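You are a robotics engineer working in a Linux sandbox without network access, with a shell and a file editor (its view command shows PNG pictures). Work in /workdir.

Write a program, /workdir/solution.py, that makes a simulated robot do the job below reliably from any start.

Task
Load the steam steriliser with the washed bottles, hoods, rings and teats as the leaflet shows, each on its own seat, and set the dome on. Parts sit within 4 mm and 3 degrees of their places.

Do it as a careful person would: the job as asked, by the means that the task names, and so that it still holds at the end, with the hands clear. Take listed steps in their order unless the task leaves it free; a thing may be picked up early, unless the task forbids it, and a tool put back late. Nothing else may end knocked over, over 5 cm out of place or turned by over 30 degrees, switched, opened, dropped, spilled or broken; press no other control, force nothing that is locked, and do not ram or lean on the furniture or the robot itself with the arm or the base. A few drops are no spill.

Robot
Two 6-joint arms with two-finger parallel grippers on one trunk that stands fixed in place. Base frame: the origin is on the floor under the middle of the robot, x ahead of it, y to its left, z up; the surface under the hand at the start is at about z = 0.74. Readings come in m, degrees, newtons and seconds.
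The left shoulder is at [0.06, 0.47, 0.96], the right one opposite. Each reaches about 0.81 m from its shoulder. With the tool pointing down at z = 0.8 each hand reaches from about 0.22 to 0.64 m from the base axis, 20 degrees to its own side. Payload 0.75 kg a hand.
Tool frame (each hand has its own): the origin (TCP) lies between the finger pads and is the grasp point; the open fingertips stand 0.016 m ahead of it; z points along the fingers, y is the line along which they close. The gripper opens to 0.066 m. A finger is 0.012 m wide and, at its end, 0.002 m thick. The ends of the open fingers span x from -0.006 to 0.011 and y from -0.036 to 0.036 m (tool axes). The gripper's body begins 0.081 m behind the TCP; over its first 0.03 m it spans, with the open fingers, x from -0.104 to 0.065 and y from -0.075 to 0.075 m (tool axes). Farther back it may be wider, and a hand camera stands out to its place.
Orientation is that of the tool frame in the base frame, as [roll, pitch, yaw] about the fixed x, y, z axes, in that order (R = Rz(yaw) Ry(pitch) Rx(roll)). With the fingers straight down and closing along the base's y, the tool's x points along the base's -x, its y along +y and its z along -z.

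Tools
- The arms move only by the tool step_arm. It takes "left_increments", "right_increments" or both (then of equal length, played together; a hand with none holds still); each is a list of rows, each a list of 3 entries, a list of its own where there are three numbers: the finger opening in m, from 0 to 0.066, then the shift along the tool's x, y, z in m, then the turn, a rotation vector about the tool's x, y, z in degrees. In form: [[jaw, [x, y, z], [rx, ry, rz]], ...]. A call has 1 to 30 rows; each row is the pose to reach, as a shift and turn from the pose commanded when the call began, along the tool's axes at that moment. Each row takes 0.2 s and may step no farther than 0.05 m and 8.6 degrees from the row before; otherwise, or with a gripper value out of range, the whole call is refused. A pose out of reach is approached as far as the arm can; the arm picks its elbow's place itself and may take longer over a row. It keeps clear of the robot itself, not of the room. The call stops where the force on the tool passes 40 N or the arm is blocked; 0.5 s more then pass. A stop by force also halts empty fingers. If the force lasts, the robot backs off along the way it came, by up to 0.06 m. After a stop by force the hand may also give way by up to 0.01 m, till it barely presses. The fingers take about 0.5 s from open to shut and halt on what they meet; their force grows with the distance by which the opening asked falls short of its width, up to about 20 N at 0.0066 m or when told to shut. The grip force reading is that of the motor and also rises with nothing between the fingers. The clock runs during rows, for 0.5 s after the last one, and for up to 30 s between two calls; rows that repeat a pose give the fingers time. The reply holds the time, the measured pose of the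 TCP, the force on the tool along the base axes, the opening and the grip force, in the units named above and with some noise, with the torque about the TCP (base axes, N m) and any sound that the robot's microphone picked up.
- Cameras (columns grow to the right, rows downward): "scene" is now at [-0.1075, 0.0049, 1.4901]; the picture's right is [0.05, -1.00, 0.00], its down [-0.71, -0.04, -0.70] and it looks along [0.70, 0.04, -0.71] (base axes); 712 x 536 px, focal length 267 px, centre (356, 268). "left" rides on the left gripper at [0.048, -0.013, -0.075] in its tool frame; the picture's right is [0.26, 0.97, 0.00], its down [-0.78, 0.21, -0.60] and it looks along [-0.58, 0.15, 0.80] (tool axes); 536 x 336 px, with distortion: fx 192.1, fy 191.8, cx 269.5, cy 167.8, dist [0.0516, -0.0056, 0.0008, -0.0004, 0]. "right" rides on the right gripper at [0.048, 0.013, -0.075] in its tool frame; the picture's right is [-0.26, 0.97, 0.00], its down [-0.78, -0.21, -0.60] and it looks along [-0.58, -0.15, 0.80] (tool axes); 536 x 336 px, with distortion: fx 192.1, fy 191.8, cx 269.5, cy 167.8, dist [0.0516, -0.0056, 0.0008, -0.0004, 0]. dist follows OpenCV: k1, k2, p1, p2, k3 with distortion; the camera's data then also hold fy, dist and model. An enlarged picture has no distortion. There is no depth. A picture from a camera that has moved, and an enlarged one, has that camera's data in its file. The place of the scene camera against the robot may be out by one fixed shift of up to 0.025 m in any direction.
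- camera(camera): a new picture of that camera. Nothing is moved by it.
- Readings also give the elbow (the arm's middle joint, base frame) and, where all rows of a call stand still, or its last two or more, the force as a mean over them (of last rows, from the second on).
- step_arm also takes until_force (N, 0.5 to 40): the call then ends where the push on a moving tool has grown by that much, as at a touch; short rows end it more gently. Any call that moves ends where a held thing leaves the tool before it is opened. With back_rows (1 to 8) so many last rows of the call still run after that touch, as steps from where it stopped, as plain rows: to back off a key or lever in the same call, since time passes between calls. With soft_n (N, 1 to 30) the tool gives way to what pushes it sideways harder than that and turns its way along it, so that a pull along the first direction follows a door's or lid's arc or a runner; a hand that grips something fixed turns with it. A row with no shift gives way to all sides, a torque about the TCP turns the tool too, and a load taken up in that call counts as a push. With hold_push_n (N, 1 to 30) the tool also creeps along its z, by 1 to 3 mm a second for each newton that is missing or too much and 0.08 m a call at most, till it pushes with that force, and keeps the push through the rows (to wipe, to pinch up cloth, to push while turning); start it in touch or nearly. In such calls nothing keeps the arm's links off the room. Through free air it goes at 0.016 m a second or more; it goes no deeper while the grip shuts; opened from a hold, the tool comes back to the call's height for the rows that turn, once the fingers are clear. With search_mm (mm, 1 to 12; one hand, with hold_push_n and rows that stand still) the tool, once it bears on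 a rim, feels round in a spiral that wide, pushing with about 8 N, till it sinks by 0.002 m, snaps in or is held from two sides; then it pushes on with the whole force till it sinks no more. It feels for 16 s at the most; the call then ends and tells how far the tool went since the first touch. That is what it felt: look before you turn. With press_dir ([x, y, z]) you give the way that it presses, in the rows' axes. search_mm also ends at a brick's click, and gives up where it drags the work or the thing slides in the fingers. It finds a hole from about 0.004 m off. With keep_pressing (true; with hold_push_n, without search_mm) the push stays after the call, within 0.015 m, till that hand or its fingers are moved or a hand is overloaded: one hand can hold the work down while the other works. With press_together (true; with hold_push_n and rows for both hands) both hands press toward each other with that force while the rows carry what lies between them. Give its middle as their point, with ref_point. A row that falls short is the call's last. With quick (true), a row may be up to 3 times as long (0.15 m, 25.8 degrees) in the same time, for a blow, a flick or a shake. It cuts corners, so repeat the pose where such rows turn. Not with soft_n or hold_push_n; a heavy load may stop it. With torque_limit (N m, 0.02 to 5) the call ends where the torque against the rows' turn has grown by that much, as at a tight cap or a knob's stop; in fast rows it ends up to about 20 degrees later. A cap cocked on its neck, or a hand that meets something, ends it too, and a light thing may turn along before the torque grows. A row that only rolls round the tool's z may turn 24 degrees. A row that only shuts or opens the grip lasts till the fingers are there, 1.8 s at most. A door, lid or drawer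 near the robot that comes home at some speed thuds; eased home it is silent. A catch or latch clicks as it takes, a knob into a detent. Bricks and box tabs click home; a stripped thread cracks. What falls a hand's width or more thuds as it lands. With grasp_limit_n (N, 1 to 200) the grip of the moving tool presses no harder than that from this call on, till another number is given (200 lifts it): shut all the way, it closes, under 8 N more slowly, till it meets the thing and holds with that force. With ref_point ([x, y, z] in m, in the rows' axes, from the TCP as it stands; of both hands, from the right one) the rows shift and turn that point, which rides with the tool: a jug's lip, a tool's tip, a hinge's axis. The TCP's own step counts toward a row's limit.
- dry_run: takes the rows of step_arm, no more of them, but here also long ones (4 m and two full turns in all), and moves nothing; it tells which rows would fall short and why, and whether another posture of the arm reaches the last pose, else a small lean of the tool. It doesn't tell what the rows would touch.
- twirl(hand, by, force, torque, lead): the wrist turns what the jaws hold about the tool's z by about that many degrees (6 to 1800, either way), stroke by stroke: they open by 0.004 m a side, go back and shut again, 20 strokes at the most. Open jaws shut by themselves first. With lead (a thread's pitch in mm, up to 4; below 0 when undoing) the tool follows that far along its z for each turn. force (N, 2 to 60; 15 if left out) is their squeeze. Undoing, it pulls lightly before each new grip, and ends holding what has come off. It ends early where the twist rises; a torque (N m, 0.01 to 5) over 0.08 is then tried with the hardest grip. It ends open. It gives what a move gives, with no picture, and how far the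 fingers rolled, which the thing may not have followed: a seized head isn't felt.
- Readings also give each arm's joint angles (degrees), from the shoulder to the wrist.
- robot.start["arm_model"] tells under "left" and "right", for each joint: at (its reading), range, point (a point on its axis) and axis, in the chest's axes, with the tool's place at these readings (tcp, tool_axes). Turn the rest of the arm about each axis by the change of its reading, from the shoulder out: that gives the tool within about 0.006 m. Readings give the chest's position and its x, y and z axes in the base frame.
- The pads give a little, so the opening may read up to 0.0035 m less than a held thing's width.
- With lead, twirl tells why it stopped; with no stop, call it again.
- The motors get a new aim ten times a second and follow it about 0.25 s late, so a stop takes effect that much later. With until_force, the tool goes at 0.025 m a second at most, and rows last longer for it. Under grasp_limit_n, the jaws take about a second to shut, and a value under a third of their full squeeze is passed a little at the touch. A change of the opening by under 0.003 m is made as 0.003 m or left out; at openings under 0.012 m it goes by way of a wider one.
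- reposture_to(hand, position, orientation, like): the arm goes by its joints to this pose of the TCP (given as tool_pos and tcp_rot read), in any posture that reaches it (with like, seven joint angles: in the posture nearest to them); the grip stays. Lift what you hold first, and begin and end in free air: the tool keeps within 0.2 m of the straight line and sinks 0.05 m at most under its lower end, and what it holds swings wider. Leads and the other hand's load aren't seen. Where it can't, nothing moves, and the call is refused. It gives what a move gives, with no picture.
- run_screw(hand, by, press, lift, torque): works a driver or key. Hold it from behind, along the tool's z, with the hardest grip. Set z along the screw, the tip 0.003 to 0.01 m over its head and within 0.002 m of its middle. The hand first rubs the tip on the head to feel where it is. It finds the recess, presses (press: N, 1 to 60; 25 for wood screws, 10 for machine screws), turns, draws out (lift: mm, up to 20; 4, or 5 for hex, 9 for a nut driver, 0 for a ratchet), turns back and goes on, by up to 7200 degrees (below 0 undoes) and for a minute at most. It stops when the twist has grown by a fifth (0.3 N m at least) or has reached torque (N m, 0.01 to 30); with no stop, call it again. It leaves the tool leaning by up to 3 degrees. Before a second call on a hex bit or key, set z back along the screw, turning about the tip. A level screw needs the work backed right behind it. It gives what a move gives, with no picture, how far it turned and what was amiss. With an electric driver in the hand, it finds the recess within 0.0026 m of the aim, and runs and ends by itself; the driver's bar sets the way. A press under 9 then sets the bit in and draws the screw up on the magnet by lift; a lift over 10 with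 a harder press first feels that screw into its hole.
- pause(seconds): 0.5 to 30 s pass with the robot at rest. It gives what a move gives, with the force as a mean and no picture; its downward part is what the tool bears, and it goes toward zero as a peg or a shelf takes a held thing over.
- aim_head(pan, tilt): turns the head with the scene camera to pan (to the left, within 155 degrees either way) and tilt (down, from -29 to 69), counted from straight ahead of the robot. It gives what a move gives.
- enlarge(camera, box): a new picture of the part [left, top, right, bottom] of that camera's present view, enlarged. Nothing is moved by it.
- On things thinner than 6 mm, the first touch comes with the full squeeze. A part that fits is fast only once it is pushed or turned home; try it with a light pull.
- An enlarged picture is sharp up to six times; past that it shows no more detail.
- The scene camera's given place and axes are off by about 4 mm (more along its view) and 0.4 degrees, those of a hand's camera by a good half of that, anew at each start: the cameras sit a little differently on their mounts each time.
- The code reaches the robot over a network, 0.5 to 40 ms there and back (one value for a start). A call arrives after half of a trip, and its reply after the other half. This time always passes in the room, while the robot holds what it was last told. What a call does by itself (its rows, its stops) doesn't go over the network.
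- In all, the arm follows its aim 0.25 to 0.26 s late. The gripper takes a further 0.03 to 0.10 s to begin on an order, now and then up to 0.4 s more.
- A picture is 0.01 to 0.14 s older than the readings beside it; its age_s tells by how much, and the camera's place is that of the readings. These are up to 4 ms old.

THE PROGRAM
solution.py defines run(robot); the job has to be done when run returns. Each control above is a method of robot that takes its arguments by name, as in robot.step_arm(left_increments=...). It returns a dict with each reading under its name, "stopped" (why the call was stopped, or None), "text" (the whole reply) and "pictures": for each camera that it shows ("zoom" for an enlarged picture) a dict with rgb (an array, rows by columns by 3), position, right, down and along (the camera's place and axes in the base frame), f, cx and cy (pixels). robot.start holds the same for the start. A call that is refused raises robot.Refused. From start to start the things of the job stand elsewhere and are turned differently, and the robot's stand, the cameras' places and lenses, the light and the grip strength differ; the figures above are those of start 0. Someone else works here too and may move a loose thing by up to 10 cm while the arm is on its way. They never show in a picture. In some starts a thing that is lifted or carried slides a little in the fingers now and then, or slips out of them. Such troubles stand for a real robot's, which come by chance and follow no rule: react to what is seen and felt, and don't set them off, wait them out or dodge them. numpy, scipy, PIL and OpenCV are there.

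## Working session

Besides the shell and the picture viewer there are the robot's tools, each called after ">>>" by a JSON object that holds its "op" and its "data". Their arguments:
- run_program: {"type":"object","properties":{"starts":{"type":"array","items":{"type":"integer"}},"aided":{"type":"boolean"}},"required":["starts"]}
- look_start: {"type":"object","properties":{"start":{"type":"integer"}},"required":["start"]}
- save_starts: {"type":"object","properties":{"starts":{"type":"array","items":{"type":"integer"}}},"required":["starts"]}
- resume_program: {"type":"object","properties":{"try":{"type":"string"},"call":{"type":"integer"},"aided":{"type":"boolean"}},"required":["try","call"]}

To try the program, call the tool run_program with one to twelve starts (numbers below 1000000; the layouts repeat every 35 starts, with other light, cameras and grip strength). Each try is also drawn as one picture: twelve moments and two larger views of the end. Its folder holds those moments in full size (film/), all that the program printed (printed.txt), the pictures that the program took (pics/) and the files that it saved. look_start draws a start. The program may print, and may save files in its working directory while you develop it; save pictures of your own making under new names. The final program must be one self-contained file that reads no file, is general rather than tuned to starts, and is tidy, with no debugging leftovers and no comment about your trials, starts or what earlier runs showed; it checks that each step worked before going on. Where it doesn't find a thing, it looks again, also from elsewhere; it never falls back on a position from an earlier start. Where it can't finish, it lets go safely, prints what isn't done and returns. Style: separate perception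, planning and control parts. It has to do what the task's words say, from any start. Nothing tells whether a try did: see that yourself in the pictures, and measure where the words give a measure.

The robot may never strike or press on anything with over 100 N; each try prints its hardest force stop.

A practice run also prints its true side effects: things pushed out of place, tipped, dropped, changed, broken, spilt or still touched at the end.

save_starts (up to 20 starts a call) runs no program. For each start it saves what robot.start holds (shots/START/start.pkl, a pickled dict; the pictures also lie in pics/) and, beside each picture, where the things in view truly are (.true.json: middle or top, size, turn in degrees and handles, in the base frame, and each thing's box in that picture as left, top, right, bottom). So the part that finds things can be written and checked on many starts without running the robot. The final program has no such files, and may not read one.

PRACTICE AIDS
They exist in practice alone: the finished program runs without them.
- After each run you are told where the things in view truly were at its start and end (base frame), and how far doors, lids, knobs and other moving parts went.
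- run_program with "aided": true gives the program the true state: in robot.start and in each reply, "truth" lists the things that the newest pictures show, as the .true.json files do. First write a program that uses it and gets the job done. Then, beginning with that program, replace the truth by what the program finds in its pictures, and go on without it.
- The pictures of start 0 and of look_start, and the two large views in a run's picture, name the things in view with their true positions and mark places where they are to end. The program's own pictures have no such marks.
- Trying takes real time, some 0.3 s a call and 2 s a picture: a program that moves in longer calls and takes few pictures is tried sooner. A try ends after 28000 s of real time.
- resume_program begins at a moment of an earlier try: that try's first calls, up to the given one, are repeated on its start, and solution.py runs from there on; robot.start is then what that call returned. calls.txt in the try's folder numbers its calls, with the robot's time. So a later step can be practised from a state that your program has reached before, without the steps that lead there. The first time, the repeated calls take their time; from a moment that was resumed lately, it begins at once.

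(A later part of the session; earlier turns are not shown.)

```bash
cd /workdir && cat src/60_control.py src/70_job.py
```

```text
# =====================================================================================
# Control
# =====================================================================================

class Setback(Exception):
    """A step did not go as planned; the job goes on after a new look at the room."""


FAST, SLOW = (22 * MM, 6.0), (10 * MM, 3.0)      # the longest shift and turn of a row
SHARES = (0.4, 0.8, 1.0)


def eased(length):
    """How far along a way of so many full rows each row ends, with a gentle start and finish."""
    count = math.ceil(length + min(2 * length, 3))
    speeds = np.minimum(np.minimum(np.arange(1, count + 1), np.arange(count, 0, -1)), 4)
    return length * np.cumsum(speeds) / speeds.sum()


class Arm:
    """One arm. `tool` is the best estimate of where its hand truly is, and all goals are true poses."""

    STILL = 0.03        # a joint with less than this to go keeps its command
    FINE = np.array([0.5 * MM, 0.5 * MM, 1.0 * MM, 0.7, 0.7, 1.0])      # errors of a pose that count as equally bad

    def __init__(self, robot, side):
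        self.robot, self.side = robot, side
        self.chain = Chain(side, robot.start)
        self.calibration, self.friction = Calibration(self.chain), Friction()
        self.tool = Frame(np.eye(4))
        self.read(robot.start)
        self.command, self.jaw = self.reading, WIDE_OPEN
        self.camera = Frame(inverse(self.reading) @ camera_pose(robot.start["pictures"][side]), self.tool)
        self.mount_known = False
        self.held = self.taken_from = None

    def read(self, reply):
        angles = np.radians(reply[self.side + "_tcp_rot"])
        self.opening = reply[self.side + "_opening"]
        self.set_reading(pose(reply[self.side + "_tool_pos"], Rotation.from_euler("xyz", angles).as_matrix()))

    def set_reading(self, reading):
        self.reading, self.joints = reading, self.chain.joints(reading)
        self.tool.local = twisted(reading, self.calibration.error(self.joints))

    def reading_for(self, goal):
        """What the motors read when the hand truly has this pose."""
        reading = goal
        for _ in range(3):
            reading = twisted(goal, -self.calibration.error(self.chain.joints(reading)))
        return reading

    def reaches(self, goal, slack=0.0):
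        reading = self.reading_for(goal)
        joints = self.chain.joints(reading)
        return (0.15 + slack < self.chain.stretch(reading) < 0.599 - slack and not self.chain.cramped(joints, slack / MM)
                and np.all(np.abs(joints - self.chain.limits.mean(1)) < np.ptp(self.chain.limits, axis=1) / 2 - 4))

    def uncertainty(self, goal):
        """Standard deviation of where the hand would truly be at this goal."""
        return float(np.linalg.norm(self.calibration.doubt(self.chain.joints(goal))[:3], 2))

    def drive(self, targets):
        """Go through rows of joint angles, leading each joint by its friction."""
        first, anchor, aim, ways = self.joints, self.joints.copy(), self.chain.joints(self.command), np.zeros(6)
        commands = []
        for joints in targets:
            moving = np.abs(joints - anchor) > self.STILL
            ways[moving], anchor[moving] = np.sign(joints - anchor)[moving], joints[moving]
            lag = self.friction.lag(self.chain.loads(self.chain.links(joints)), ways)
            aim = np.where(ways != 0, joints - lag, aim)
            commands.append(self.chain.links(aim)[-1])
        self.send(commands + commands[-1:])
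        self.friction.learn(self.chain.loads(self.chain.links(self.joints)), ways, self.joints - aim, norm(self.joints - first))

    def follow(self, path, pace=SLOW):
        """Go through the poses in straight lines."""
        path = [self.tool.place, *path]
        steps = [difference(end, start) for start, end in zip(path, path[1:])]
        rows = np.cumsum([0] + [max(norm(step[:3]) / pace[0], norm(step[3:]) / pace[1], 1e-6) for step in steps])
        shares = np.interp(eased(rows[-1]), rows, np.arange(len(path)))
        legs = np.minimum(shares.astype(int), len(steps) - 1)
        self.drive([self.chain.joints(self.reading_for(twisted(path[leg], steps[leg] * (share - leg))))
                    for leg, share in zip(legs, shares)])

    def nudge(self, frame, goal):
        """Make a short move with the joints that promise the least error, as each one that turns adds its scatter."""
        links = self.chain.links(self.joints)
        axes = self.chain.joint_axes(links)
        slopes = np.c_[np.cross(np.radians(axes), frame.position - links[:6, :3, 3]), axes].T / self.FINE[:, None]
        wanted = difference(goal, frame.place) / self.FINE
        options = []
        for chosen in itertools.product((0, 1), repeat=6):
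            change = np.linalg.solve((slopes * chosen).T @ (slopes * chosen) + 0.1 * np.eye(6), (slopes * chosen).T @ wanted)
            options.append((norm(wanted - slopes @ change) ** 2 + norm(slopes * chosen * Friction.SCATTER) ** 2, change))
        change = min(options[1:], key=lambda option: option[0])[1]
        self.drive([self.joints + share * change for share in SHARES])

    def send(self, commands, **options):
        poses = [self.command]
        for command in commands:
            step = difference(command, poses[-1])
            count = math.ceil(max(norm(step[:3]) / 0.049, norm(step[3:]) / 8.4, 1))
            poses += [between(poses[-1], command, (i + 1) / count) for i in range(count)]
        for chunk in np.array_split(np.array(poses[1:]), math.ceil((len(poses) - 1) / 30)):
            steps = inverse(self.command) @ chunk
            rows = [[self.jaw, step[:3, 3].tolist(), rot_vector(step[:3, :3]).tolist()] for step in steps]
            try:
                reply = self.robot.step_arm(**{self.side + "_increments": rows}, **options)
            except self.robot.Refused as refusal:
                raise Setback(f"a move of the {self.side} arm was refused: {refusal}") from refusal
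            self.read(reply)
            self.command = chunk[-1]
            if reply["stopped"]:
                self.command = self.reading
                raise Setback(f"the {self.side} arm was stopped: {reply['stopped']}")

    def bring(self, frame, goal, tolerances, tries=4):
        """Move a frame that rides on the hand to a goal, and correct until the motors read it there."""
        for _ in range(tries):
            if np.all(miss(frame.place, goal) < [5, 15, 3, 3]):
                self.nudge(frame, goal)
            else:
                self.follow([goal @ inverse(frame.place) @ self.tool.place])
            if np.all(miss(frame.place, goal) < tolerances):
                break

    def set_jaw(self, opening, **options):
        self.jaw = float(opening)
        self.send([self.command] * 3, **options)



    def feels(self, kind):
        """Whether the shut fingers stand as far apart as they would on such a thing."""
        return -9 < self.opening / MM - kind.handling.width < 5

    def grasp(self, thing):
        self.set_jaw(0, grasp_limit_n=thing.kind.handling.squeeze)
        if not self.feels(thing.kind):
            self.set_jaw(open_width(thing.kind))
            raise Setback(f"the fingers missed the {thing.kind.name}")
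        self.held, self.taken_from = thing, thing.place
        thing.attach(self.tool)
        if thing.kind.handling.soft:
            thing.squash = (self.opening / MM + 0.7) / thing.kind.handling.width

    def release(self):
        thing, self.held = self.held, None
        thing.attach(None)
        thing.squash = 1.0
        self.set_jaw(open_width(thing.kind))
# =====================================================================================
# The job
# =====================================================================================

PARKED = {"left": pose([0.25, 0.55, 1.1], DOWN), "right": pose([0.25, -0.5, 1.1], DOWN)}
MOST_SETBACKS = 4


class Job:
    def __init__(self, robot):
        self.room = Room()
        self.arms = [Arm(robot, side) for side in SIDES]
        self.eyes = Eyes(robot, self.arms, self.room)
        self.planner = Planner(self.arms, self.room)

    def travel(self, arm, goal):
        """Go by a clear way to a pose over the goal; tells whether the reach allowed that."""
        margin = TRAVEL_MARGIN + 2 * max(arm.uncertainty(arm.tool.place), arm.uncertainty(goal))
        path, whole = self.planner.route(arm, arm.tool.place, goal, margin, arm.held, arm.held and inverse(arm.held.local))
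        arm.follow(path, FAST)
        return whole

    def park(self, arm):
        if miss(arm.tool.place, PARKED[arm.side])[0] > 50:
            self.travel(arm, PARKED[arm.side])

    def approach(self, arm, goal, unsure=None):
        """Come to hover over the goal, with looks on the way until the hand's place is sure."""
        for _ in range(6):
            arrived = self.travel(arm, goal)
            picture = self.eyes.look(arm, unsure)
            if arrived and arm.uncertainty(goal) < 3 * MM:
                return picture
        raise Setback(f"the {arm.side} hand could not get its bearings")

    def rehearse(self, move):
        """Get the hand's bearings at the goal while it is empty, as a wide load will block its camera's view."""
        goal = move.goal @ move.grip
        if move.thing.kind.count == 1 and move.arm.uncertainty(goal) > 1.6 * MM:
            self.approach(move.arm, goal @ pose([0, 0, -60 * MM]))
            self.approach(move.arm, goal)

    def pick(self, move):
        arm, thing = move.arm, move.thing

        def sight(picture, shift):
            if not self.eyes.refit(thing, picture, standing_doubt(thing, shift)):
                raise Setback(f"the {thing.kind.name} is not where it was")

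        thing.attach(None)
        thing.local = move.start
        sight(self.approach(arm, self.planner.viewpoint(move), thing), 3)
        self.approach(arm, thing.place @ move.grip, thing)
        above = max(arm.tool.position[2] - (thing.place @ move.grip)[2, 3], 0)
        arm.bring(arm.tool, raised(thing.place @ move.grip, above), [2, 5, 2, 2])
        arm.bring(arm.tool, thing.place @ move.grip, [1.5, 1.5, 1.5, 2])
        sight(self.eyes.look(arm, thing), 1.5)
        if np.any(miss(arm.tool.place, thing.place @ move.grip) > [1.3, 1.5, 1.5, 2]):
            arm.bring(arm.tool, thing.place @ move.grip, [1.3, 1.5, 1.5, 2])
        arm.grasp(thing)
        arm.follow([raised(arm.tool.place, (thing.kind.handling.lift + 5) * MM)])
        self.check_grip(arm, self.eyes.look(arm))

    def check_grip(self, arm, picture):
        if not (arm.feels(arm.held.kind) and self.eyes.see_in_hand(arm, picture)):
            raise Setback(f"the {arm.held.kind.name} is not seen in the hand")

    def line_up(self, arm, goal, sideways):
        """Bring the held thing to a pose, and correct until the pictures show it there."""
        tolerances = np.array([sideways, 1.5, 1.2, 2])
        for _ in range(4):
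            arm.bring(arm.held, goal, tolerances * 0.7)
            before = arm.held.position[2]
            self.check_grip(arm, self.eyes.look(arm))
            if arm.held.position[2] > before + 5 * MM:
                raise Setback(f"the {arm.held.kind.name} has met something on its way down")
            if np.all(miss(arm.held.place, goal) < tolerances):
                return
        if np.any(miss(arm.held.place, goal) > 2 * tolerances):
            raise Setback(f"the {arm.held.kind.name} does not go to its place")

    def put(self, arm, goal):
        thing = arm.held
        self.check_grip(arm, self.approach(arm, goal @ inverse(thing.local)))
        arm.bring(thing, raised(goal, thing.position[2] - goal[2, 3]), [2, 5, 2, 2])
        for height, sideways in thing.kind.handling.stages:
            self.line_up(arm, raised(goal, height * MM), sideways)
        arm.release()
        thing.local = goal
        picture = self.eyes.look(arm, thing)
        seen = self.eyes.see_at_rest(thing, self.eyes.close_up(thing) if thing.kind is DOME else picture)
        self.room.settle(thing)
        self.travel(arm, arm.tool.place)
        if not (seen and thing.sits_on(goal)):
            raise Setback(f"the {thing.kind.name} is not seen to sit where it was put")

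    def stand_back(self):
        """Put back what the hands hold, and take them out of the way."""
        for arm in self.arms:
            if arm.held and arm.feels(arm.held.kind):
                self.put(arm, arm.taken_from)
            elif arm.held:
                self.room.remove(arm.held)
                arm.release()
            self.park(arm)

    def do_step(self, kind):
        """Seat all things of one kind."""
        while self.room.free_seats(kind):
            if self.eyes.missing(kind):
                raise Setback(f"a {kind.name} is not to be found")
            move = self.planner.next_move(self.room.loose(kind), self.planner.next_seat(kind))
            if move is None:
                raise Setback(f"there is no way to bring a {kind.name} to its seat")
            for arm in self.arms:
                if arm is not move.arm:
                    self.park(arm)
            move.arm.jaw = open_width(kind)
            self.rehearse(move)
            self.pick(move)
            self.put(move.arm, move.goal)

    def run(self):
        setbacks = 0
        while setbacks < MOST_SETBACKS:
            try:
                self.stand_back()
                self.eyes.survey()
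                if not self.room.undone():
                    print("The steriliser is loaded and its dome is on.")
                    return
                self.do_step(self.room.undone()[0][0])
            except Setback as setback:
                print(f"Setback: {setback}.")
                setbacks += 1
        print("Not done:", ", ".join(f"{count} x {kind.name}" for kind, count in self.room.undone()))


def run(robot):
    Job(robot).run()
```

```bash
cd /workdir && cat dev/hooks.py dev/trace.py dev/common.py dev/build.py dev/sub.py; cat dev/p1.py; cat dev/q3.py; ls runs shots | head -60
```

```text
# ---- development hooks (not part of the final program)
import pickle, time
np.set_printoptions(precision=4, suppress=True, linewidth=170)
LOG = []
class Recorder:
    def __init__(s, robot):
        s._r = robot; s.start = robot.start; s.Refused = robot.Refused; s.n = 0; s.clock = 0; s.truth = robot.start.get('truth')
    def __getattr__(s, name):
        def call(**kw):
            r = getattr(s._r, name)(**kw); s.n += 1; s.clock = r.get('clock', s.clock); s.last = r
            if r.get('truth'): s.truth = r['truth']
            LOG.append(('call', s.n, name, kw, {k: (v if k != 'pictures' else {c: {a: b for a, b in d.items() if a != 'rgb'} for c, d in v.items()}) for k, v in r.items()}))
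            return r
        return call
def draw(picture, things, others, scale=1.5, gamma=0.7, cover=True):
    im = (255 * (np.clip(picture.rgb[:, :, ::-1], 0, 255) / 255.) ** gamma).astype('uint8')
    if cover:
        c, _ = cv2.findContours(picture.covered, cv2.RETR_LIST, cv2.CHAIN_APPROX_NONE); cv2.drawContours(im, c, -1, (0, 160, 0), 1)
    im = cv2.resize(im, None, fx=scale, fy=scale, interpolation=cv2.INTER_CUBIC)
    for t in things:
        o = Outline(picture, t, others)
        if not len(o): continue
        off, sure = o.match(2)
        for i, px in enumerate(o.pixels):
            c = (0, 0, 255) if sure[i] < 0.4 else (255, 0, 0) if abs(off[i]) < 1.2 else (0, 255, 255)
            cv2.circle(im, tuple((((px + 0.5) * scale - 0.5) * 8).astype(int).tolist()), 8, c, -1, cv2.LINE_AA, 3)
    return im
NAMES = {'steriliser': 'steriliser', 'rack': 'rack', 'hood': 'hood', 'bottle': 'bottle', 'ring': 'ring', 'teat': 'teat', 'dome': 'dome'}
def versus_truth(things, truth):
    if not truth: return
    S = [t for t in truth if 'steriliser' in t['name'] and 'dome' not in t['name']]
    own = [t for t in things if t.kind is STERILISER]
    off = own[0].position[:2] - S[0]['centre'][:2] if S and own else np.zeros(2)
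    print('world offset', (off * 1000).round(1))
    for t in things:
        c = [u for u in truth if t.kind.name in u['name']]
        if not c: print('  ', t.kind.name, t.position); continue
        u = min(c, key=lambda u: norm(t.position[:2] - off - u['centre'][:2]))
        print('  ', t.kind.name, t.position, 'err', ((t.position[:2] - off - u['centre'][:2]) * 1000).round(1), 'yaw', round(bearing(t.place[:3, 0]), 1), u['yaw'] + 90)
# ---- development tracing (not part of the final program)
import traceback
STATE = {'robot': None, 'count': 0, 'limit': 99, 'pics': True}
_print = print
def print(*a):
    with open('trace.txt', 'a') as f: _print(*a, file=f)
    if a and isinstance(a[0], str) and not a[0].startswith('['): _print(*a)
def tag(): return '[%d %.0fs]' % (STATE['robot'].n, STATE['robot'].clock)
def fm(v, k=1): return '(' + ' '.join('%.*f' % (k, x) for x in v) + ')'
def tw(d): return fm(np.r_[d[:3] * 1000, d[3:]])
_locate = locate
LAST = {}
def locate(frame, unknowns, picture, shown, others):
    LAST['prev'] = LAST.get('fit'); LAST['fit'] = _locate(frame, unknowns, picture, shown, others); LAST['U'] = unknowns
    return LAST['fit']
def snapshot(eyes):
    return dict(things=[(t.kind.name, t.place.copy(), [a.side for a in eyes.arms if a.tool is t.parent]) for t in eyes.room],
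                arms={a.side: (a.tool.place.copy(), a.camera.local.copy(), a.reading.copy(), a.opening) for a in eyes.arms}, scene=eyes.scene_camera.place.copy())
def patch(cls, name):
    def deco(f):
        old = getattr(cls, name); setattr(cls, name, lambda *a, **k: f(old, *a, **k))
    return deco
@patch(Eyes, 'orient')
def _(old, self, arm, picture, landmarks):
    before = arm.tool.place; ok = old(self, arm, picture, landmarks); f = LAST['fit']
    print(tag(), '  orient', arm.side[0], ok, 'sup %.2f n %d chi %.1f' % (support(f), sum(f.found.values()), norm(f.change)), tw(difference(f.local, before)), 'sd', tw(np.sqrt(np.diag(LAST['U'] @ f.covariance @ LAST['U'].T))))
    LOG.append(('state', STATE['robot'].n, 'orient', snapshot(self)))
    LAST['pic'] = picture
    return ok
@patch(Eyes, 'refit')
def _(old, self, thing, picture, unknowns, *a, **k):
    before = thing.place; ok = old(self, thing, picture, unknowns, *a, **k); f = LAST['fit']
    after = f.local if thing.parent is None else thing.parent.place @ f.local
    print(tag(), '  refit', thing.kind.name, 'held' if any(a.held is thing for a in self.arms) else '', 'scene' if picture.camera is self.scene_camera else '', ok, 'sup %.2f n %d chi %.1f' % (support(f), sum(f.found.values()), norm(f.change)), tw(difference(after, before)), 'sd', fm(np.sqrt(np.diag(f.covariance)) * np.linalg.norm(unknowns * np.c_[[1e3, 1e3, 1e3, 1, 1, 1]], axis=0)))
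    LOG.append(('state', STATE['robot'].n, 'refit', snapshot(self)))
    if STATE['pics']: cv2.imwrite('v%03d.jpg' % STATE['robot'].n, draw(picture, self.room, self.room, 1.5 if picture.size[0] < 600 else 1))
    return ok
@patch(Arm, 'bring')
def _(old, self, frame, goal, *a, **k):
    n = STATE['robot'].n; r = old(self, frame, goal, *a, **k)
    print(tag(), '  bring', STATE['robot'].n - n, 'calls, z %.1f' % (goal[2, 3] * 1000 - 740), 'left', tw(difference(goal, frame.place)), 'F', STATE['robot'].last[self.side + '_wrist_force'], 'jaw %.1f' % (self.opening * 1000))
    return r
@patch(Arm, 'set_jaw')
def _(old, self, opening, **k):
    r = old(self, opening, **k); l = STATE['robot'].last
    print(tag(), '  jaw', opening, k, '->', self.opening, l[self.side + '_finger_force'])
    return r
@patch(Job, 'travel')
def _(old, self, arm, goal, *a, **k):
    u = arm.uncertainty(goal); r = old(self, arm, goal, *a, **k)
    print(tag(), '  travel', arm.side[0], r, 'sigma %.1f' % (u * 1000), 'left', tw(difference(goal, arm.tool.place)))
    return r
class Enough(BaseException): pass
@patch(Job, 'pick')
def _(old, self, move):
    if STATE['count'] >= STATE['limit']:
        for arm in self.arms: self.park(arm)
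        raise Enough()
    STATE['count'] += 1; STATE['job'] = self; STATE['move'] = move
    print(tag(), 'PICK', move.thing.kind.name, move.arm.side, 'tilt %.0f yaws %.0f %.0f' % (180 - tilt_of(move.grip), bearing(move.start[:3, 0]), bearing(move.goal[:3, 0])), fm(move.start[:3, 3], 3), '->', fm(move.goal[:3, 3], 3))
    return old(self, move)
@patch(Job, 'put')
def _(old, self, arm, goal):
    t = arm.held
    print(tag(), 'PUT', t.kind.name, 'grip error', tw(difference(t.local, inverse(STATE['move'].grip))))
    STATE['goal'] = goal
    return old(self, arm, goal)
@patch(Eyes, 'see_at_rest')
def _(old, self, thing, picture):
    r = old(self, thing, picture); print(tag(), 'REST', thing.kind.name, r, 'level %.2f askew %.2f n %d' % (support(LAST['prev']), support(LAST['fit']), LAST['fit'].expected[thing]), fm(miss(thing.place, STATE['goal'])), 'askew', fm(miss(LAST['fit'].local, STATE['goal'])))
    cv2.imwrite('v%03d.jpg' % STATE['robot'].n, draw(picture, self.room, self.room, 1.5 if picture.size[0] < 600 else 1))
    LOG.append(('state', STATE['robot'].n, 'rest', snapshot(self)))
    return r
@patch(Eyes, 'see_in_hand')
def _(old, self, arm, picture):
    r = old(self, arm, picture)
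    if arm.held.kind is RACK:
        p = self.close_up(arm.held); U = arm.calibration.doubt(arm.joints)
        for name, V in (('prior', U), ('free', doubt(5, 5, 1, 1))):
            f = _locate(arm.tool, V, p, [arm.held], self.room)
            print(tag(), '  scene says', name, 'sup %.2f' % support(f), tw(difference(f.local @ arm.held.local, arm.held.place)))
    return r
@patch(Eyes, 'is_gone')
def _(old, self, thing, picture):
    r = old(self, thing, picture); f = LAST['fit']
    LAST.setdefault('gone', []).append('%s%s%s %d/%d %.1f' % ('GONE ' if r else '', thing.kind.name[:3], '*' if self.room.is_seated(thing) else '', f.found[thing], f.expected[thing], norm(f.change) * 1.5))
    return r
@patch(Eyes, 'survey')
def _(old, self):
    LAST['gone'] = []; p = old(self)
    print(tag(), 'SURVEY', len(self.room), '|'.join(LAST['gone']))
    LOG.append(('state', STATE['robot'].n, 'survey', snapshot(self)))
    cv2.imwrite('s%03d.jpg' % STATE['robot'].n, draw(p, self.room, self.room, 1))
    return p
_init = Setback.__init__
def _setback(self, *a):
    _init(self, *a); print(tag(), 'SETBACK', *a)
Setback.__init__ = _setback
_run = run
def run(robot):
    robot = STATE['robot'] = Recorder(robot); t = time.time()
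    try: _run(robot)
    except Enough: pass
    except BaseException: print(traceback.format_exc())
    finally:
        pickle.dump((LOG, robot.start), open('log.pkl', 'wb'))
        for e in LOG:
            if e[0] == 'call' and (e[4].get('stopped') or 'sound' in e[4].get('text', '')): print('NOTE', e[1], e[4].get('stopped'), [l for l in e[4]['text'].splitlines() if 'sound' in l])
        print('END', tag(), 'real %.0f' % (time.time() - t))
import pickle,glob,json,sys,os,time
for _f in sorted(glob.glob('/workdir/src/*.py')): exec(open(_f).read())
exec(open('/workdir/dev/hooks.py').read().split('# ---- patches')[0])
sys.path.insert(0,'/workdir/dev')
from mont import montage
def load_run(run):
    run=glob.glob(f'/workdir/runs/{run}')[0]
    log,start=pickle.load(open(run+'/log.pkl','rb'))
    return run,log,start
def pic_data(run,entry):
    (c,d),=entry[4]['pictures'].items()
    f=glob.glob(f'{run}/pics/{entry[1]+1:03d}_{c}.*g')[0]
    return {**d,'rgb':cv2.imread(f)[:,:,::-1].copy()}
def mosaic(run,entries):
    ds=[pic_data(run,e) for e in entries]
    cols=sum(d['cy']==ds[0]['cy'] for d in ds)
    return {**ds[0],'rgb':np.vstack([np.hstack([d['rgb'] for d in ds[i:i+cols]]) for i in range(0,len(ds),cols)])}
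KINDS={k.name:k for k in (STERILISER,RACK,DOME,HOOD,BOTTLE,RING,TEAT)}
def truth_things(truth):
    out=[]
    for t in truth:
        k=[k for n,k in KINDS.items() if n in t['name']][-1] if 'dome' not in t['name'] else DOME
        out.append(Thing(k,upright([*t['centre'][:2],k.ground],t['yaw']+90 if k.period else 0)))
    return out
def ba(make,G,free,views,its=(5,3,2,2),spread_=None):
    """make(G)->list of shapes (one per thing in each view); views: (picture, things, frame, unknowns)"""
    for reach in its:
        H=np.eye(len(free))*.05; g=np.zeros(len(free)); keep=[]; st=[]
        base=make(G); alts=[make({**G,k:G[k]+1e-4}) for k in free]
        for pic,things,shown,frame,U in views:
            for t in things:
                if t.kind.name in base: t.shape=base[t.kind.name]
            A=np.eye(U.shape[1]); B=np.zeros((U.shape[1],len(free))); bp=np.zeros(U.shape[1]); home=frame.local
            for t in shown:
                o=Outline(pic,t,things)
                if len(o)<5: continue
                off,sure=o.match(reach); eye=inverse(o.place())[:3,3]; Jp=[]
                for u in U.T:
                    frame.local=twisted(home,u*1e-4); Jp.append(np.sum((o.project()-o.pixels)*o.normals,1)/1e-4)
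                frame.local=home; Jp=np.array(Jp).T; Jg=np.zeros((len(o),len(free)))
                if t.kind.name in base:
                    allp=t.shape.edges(eye).points; idx=[np.argmin(np.abs(allp-p).sum(1)) for p in o.points]
                    for i,a in enumerate(alts):
                        q=a[t.kind.name].edges(eye).points
                        if len(q)==len(allp): Jg[:,i]=np.sum((pic.project(apply(o.place(),q[idx]))-o.pixels)*o.normals,1)/1e-4
                w=sure**2/(1+(off/max(.6,reach/2))**2)**2
                A+=Jp.T@(w[:,None]*Jp); B+=Jp.T@(w[:,None]*Jg); bp+=Jp.T@(w*off); H+=Jg.T@(w[:,None]*Jg); g+=Jg.T@(w*off)
                st.append((np.sqrt((w*off**2).sum()/(w.sum()+1e-9)),((sure>.4)&(abs(off)<1.2)).mean()))
            Ai=np.linalg.inv(A); H-=B.T@Ai@B; g-=B.T@Ai@bp; keep.append((frame,U,Ai,B,bp))
        d=np.linalg.solve(H,g)
        for k,x in zip(free,d): G[k]+=x
        for frame,U,Ai,B,bp in keep: frame.local=twisted(frame.local,U@(Ai@(bp-B@d)))
    print('rms,support',np.mean(st,0)); print(', '.join(f'{k}={G[k]:.2f}({s:.2f})' for k,s in zip(free,np.sqrt(np.diag(np.linalg.inv(H))))))
def pic_files(run,log):
    calls=[e for e in log if e[0]=='call' and e[2] in('camera','enlarge')]
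    files=sorted((f for f in glob.glob(run+'/pics/*.png') if not os.path.basename(f).startswith('000')),key=lambda f:int(os.path.basename(f).split('_')[0]))
    return {c[1]:(c,f) for c,f in zip(calls,files)}
def data_of(entry):
    c,f=entry; (k,d),=c[4]['pictures'].items()
    return {**d,'rgb':cv2.imread(f)[:,:,::-1].copy()}
def restore(snap,entry):
    """things, tools, picture of a logged state"""
    side=entry[0][3]['camera']; tools={s:Frame(v[0].copy()) for s,v in snap['arms'].items()}
    things=[]
    for n,p,par in snap['things']:
        t=Thing(KINDS[n],p.copy())
        if par: t.attach(tools[par[0]])
        things.append(t)
    pic=Picture(data_of(entry),Frame(snap['arms'][side][1].copy(),tools[side]))
    for prism in finger_prisms(snap['arms'][side][3]): pic.cover(apply(tools[side].place,prism.reshape(-1,3)))
    return things,tools,pic
def scene_of(run,log,n,snap):
    P=pic_files(run,log); es=[]
    while n in P and P[n][0][2]=='enlarge': es.insert(0,P[n]); n-=1
    ds=[data_of(e) for e in es]
    cols=sum(d['cy']==ds[0]['cy'] for d in ds)
    d={**ds[0],'rgb':np.vstack([np.hstack([d['rgb'] for d in ds[i:i+cols]]) for i in range(0,len(ds),cols)])}
    return Picture(d,Frame(snap['scene'].copy()))
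def things_of(snap): return Room(Thing(KINDS[n],p.copy()) for n,p,_ in snap['things'])
import glob,sys
parts=[open(f).read() for f in sorted(glob.glob('/workdir/src/*.py'))]
text=''.join(p.rstrip('\n')+'\n\n\n' for p in parts).rstrip('\n')+'\n'
for f in sys.argv[1:]: text+='\n\n'+open(f).read()
open('/workdir/solution.py','w').write(text)
print(len(text.splitlines()),'lines')
def sub(f,a,b):
    f='/workdir/'+f; s=open(f).read(); assert s.count(a)==1,(f,s.count(a),a); open(f,'w').write(s.replace(a,b))
def block(f,start,end,new):
    f='/workdir/'+f; s=open(f).read(); assert s.count(start)==1,(f,start); i=s.index(start); j=s.index(end,i+1) if end else len(s); open(f,'w').write(s[:i]+new+s[j:])
exec(open('dev/common.py').read())
class R: pass
def world(n):
    start=pickle.load(open(f'shots/{n}/start.pkl','rb')); R.start=start
    tr=json.load(open(f'shots/{n}/pics/000_scene.true.json'))['things']
    S=[u for u in tr if 'steriliser' in u['name']][0]['centre']
    things=[Thing(STERILISER,upright([*S[:2],TABLE])),Thing(RACK,upright([S[0]-.08,S[1]-.235,TABLE])),Thing(DOME,upright([S[0]+.11,S[1]-.375,TABLE]))]
    for k,dx in ((TEAT,-.107),(RING,-.039),(HOOD,.035),(BOTTLE,.117)):
        for i in range(4): things.append(Thing(k,upright([S[0]+dx,S[1]+.194+.074*i,TRAY])))
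    arms=[Arm(R,s) for s in SIDES]
    return things,arms,S
for n in map(int,sys.argv[1:]):
    things,arms,S=world(n); things=Room(things); P=Planner(arms,things); at=dict(PARKED); print('start',n,S[:2])
    for kind,*_ in LEAFLET:
        loose=[t for t in things if t.kind is kind]
        for i in range(kind.count):
          seat=P.next_seat(kind)
          while True:
            t0=time.time(); m=P.next_move(loose,seat)
            if m is None:
                print('  ',kind.name,'NONE',time.time()-t0); loose.pop().local=seat; break
            hand=hand_points(m.arm.side,open_width(kind))
            cl=[clearances(apply(p@m.grip,hand),np.zeros(len(hand)),P.pillars(m.thing)).min()*1000 for p in (m.start,m.goal)]
            if i<1 or m.cost>5: print('  ',kind.name,m.arm.side,'cost %.2f tilt %.0f'%(m.cost,180-tilt_of(m.grip)),'yaws %.0f %.0f'%(bearing(m.start[:3,0]),bearing(m.goal[:3,0])),'clear',np.round(cl,1),'stretch %.3f %.3f'%tuple(m.arm.chain.stretch(p@m.grip) for p in (m.start,m.goal)),'t %.1f'%(time.time()-t0), m.goal[:2,3])
            a=m.arm; a.jaw=open_width(kind); v=P.viewpoint(m); ok=[]
            for g in (v,m.start@m.grip):
                path,whole=P.route(a,at[a.side],g,.014); at[a.side]=path[-1]; ok.append(whole)
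            if not all(ok): print('     travel fails',ok)
            at[a.side]=m.goal@m.grip
            if kind.count==1 or i==3 and kind in (BOTTLE,TEAT):
                m.thing.local=m.goal; path,whole=P.route(a,at[a.side],PARKED[a.side],.014); at[a.side]=PARKED[a.side]
                if not whole: print('     park fails',len(path))
            m.thing.local=m.goal
            if miss(m.goal,seat)[0]<1: loose.remove(m.thing); break
exec(open('dev/common.py').read())
def mk(G): return {'tray':Shape([Block([(G['w0'],0),(G['w1'],G['h'])],SLATE,6)])}
G=dict(w0=158.,w1=159.,h=11.)
K=make_kind('tray',mk(G)['tray'],[(0,0,0,1,1)],None)
for r in ('013_start0','013_start8'):
    run,log,start=load_run(r); P=pic_files(run,log)
    e=[e for e in log if e[0]=='state' and e[2]=='survey']
    th=things_of(e[0][3]); b=np.array([t.position for t in th if t.kind is BOTTLE]); te=np.array([t.position for t in th if t.kind is TEAT])
    c=(b.mean(0)+te.mean(0))/2; yaw=bearing(b.mean(0)-te.mean(0)); place=upright([*c[:2],TABLE],yaw)
    views=[]
    for x in e[:4]:
        t=Thing(K,place); views.append((scene_of(run,log,x[1],x[3]),[t,*things_of(x[3])],[t],t,doubt(.3)))
    for x in [x for x in log if x[0]=='state' and x[2]=='orient' and x[1] in P and x[1]<300][::3]:
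        things,tools,pic=restore(x[3],P[x[1]]); t=Thing(K,place); views.append((pic,[t,*things],[t],t,doubt(.3,.3)))
    ba(mk,G,list(G),views,its=(6,4,3,2,2))
runs:
002_start1
003_start17
004_start17
005_start15
006_start11
007_start0
007_start11
007_start14
007_start3
008_start3
009_start0
009_start3
010_start0
010_start3
011_start0
011_start3
012_start0
012_start8
013_start0
013_start8
014_start8
015_start0

shots:
0
1
10
11
12
13
14
15
16
17
18
19
2
3
4
5
6
7
8
9
```

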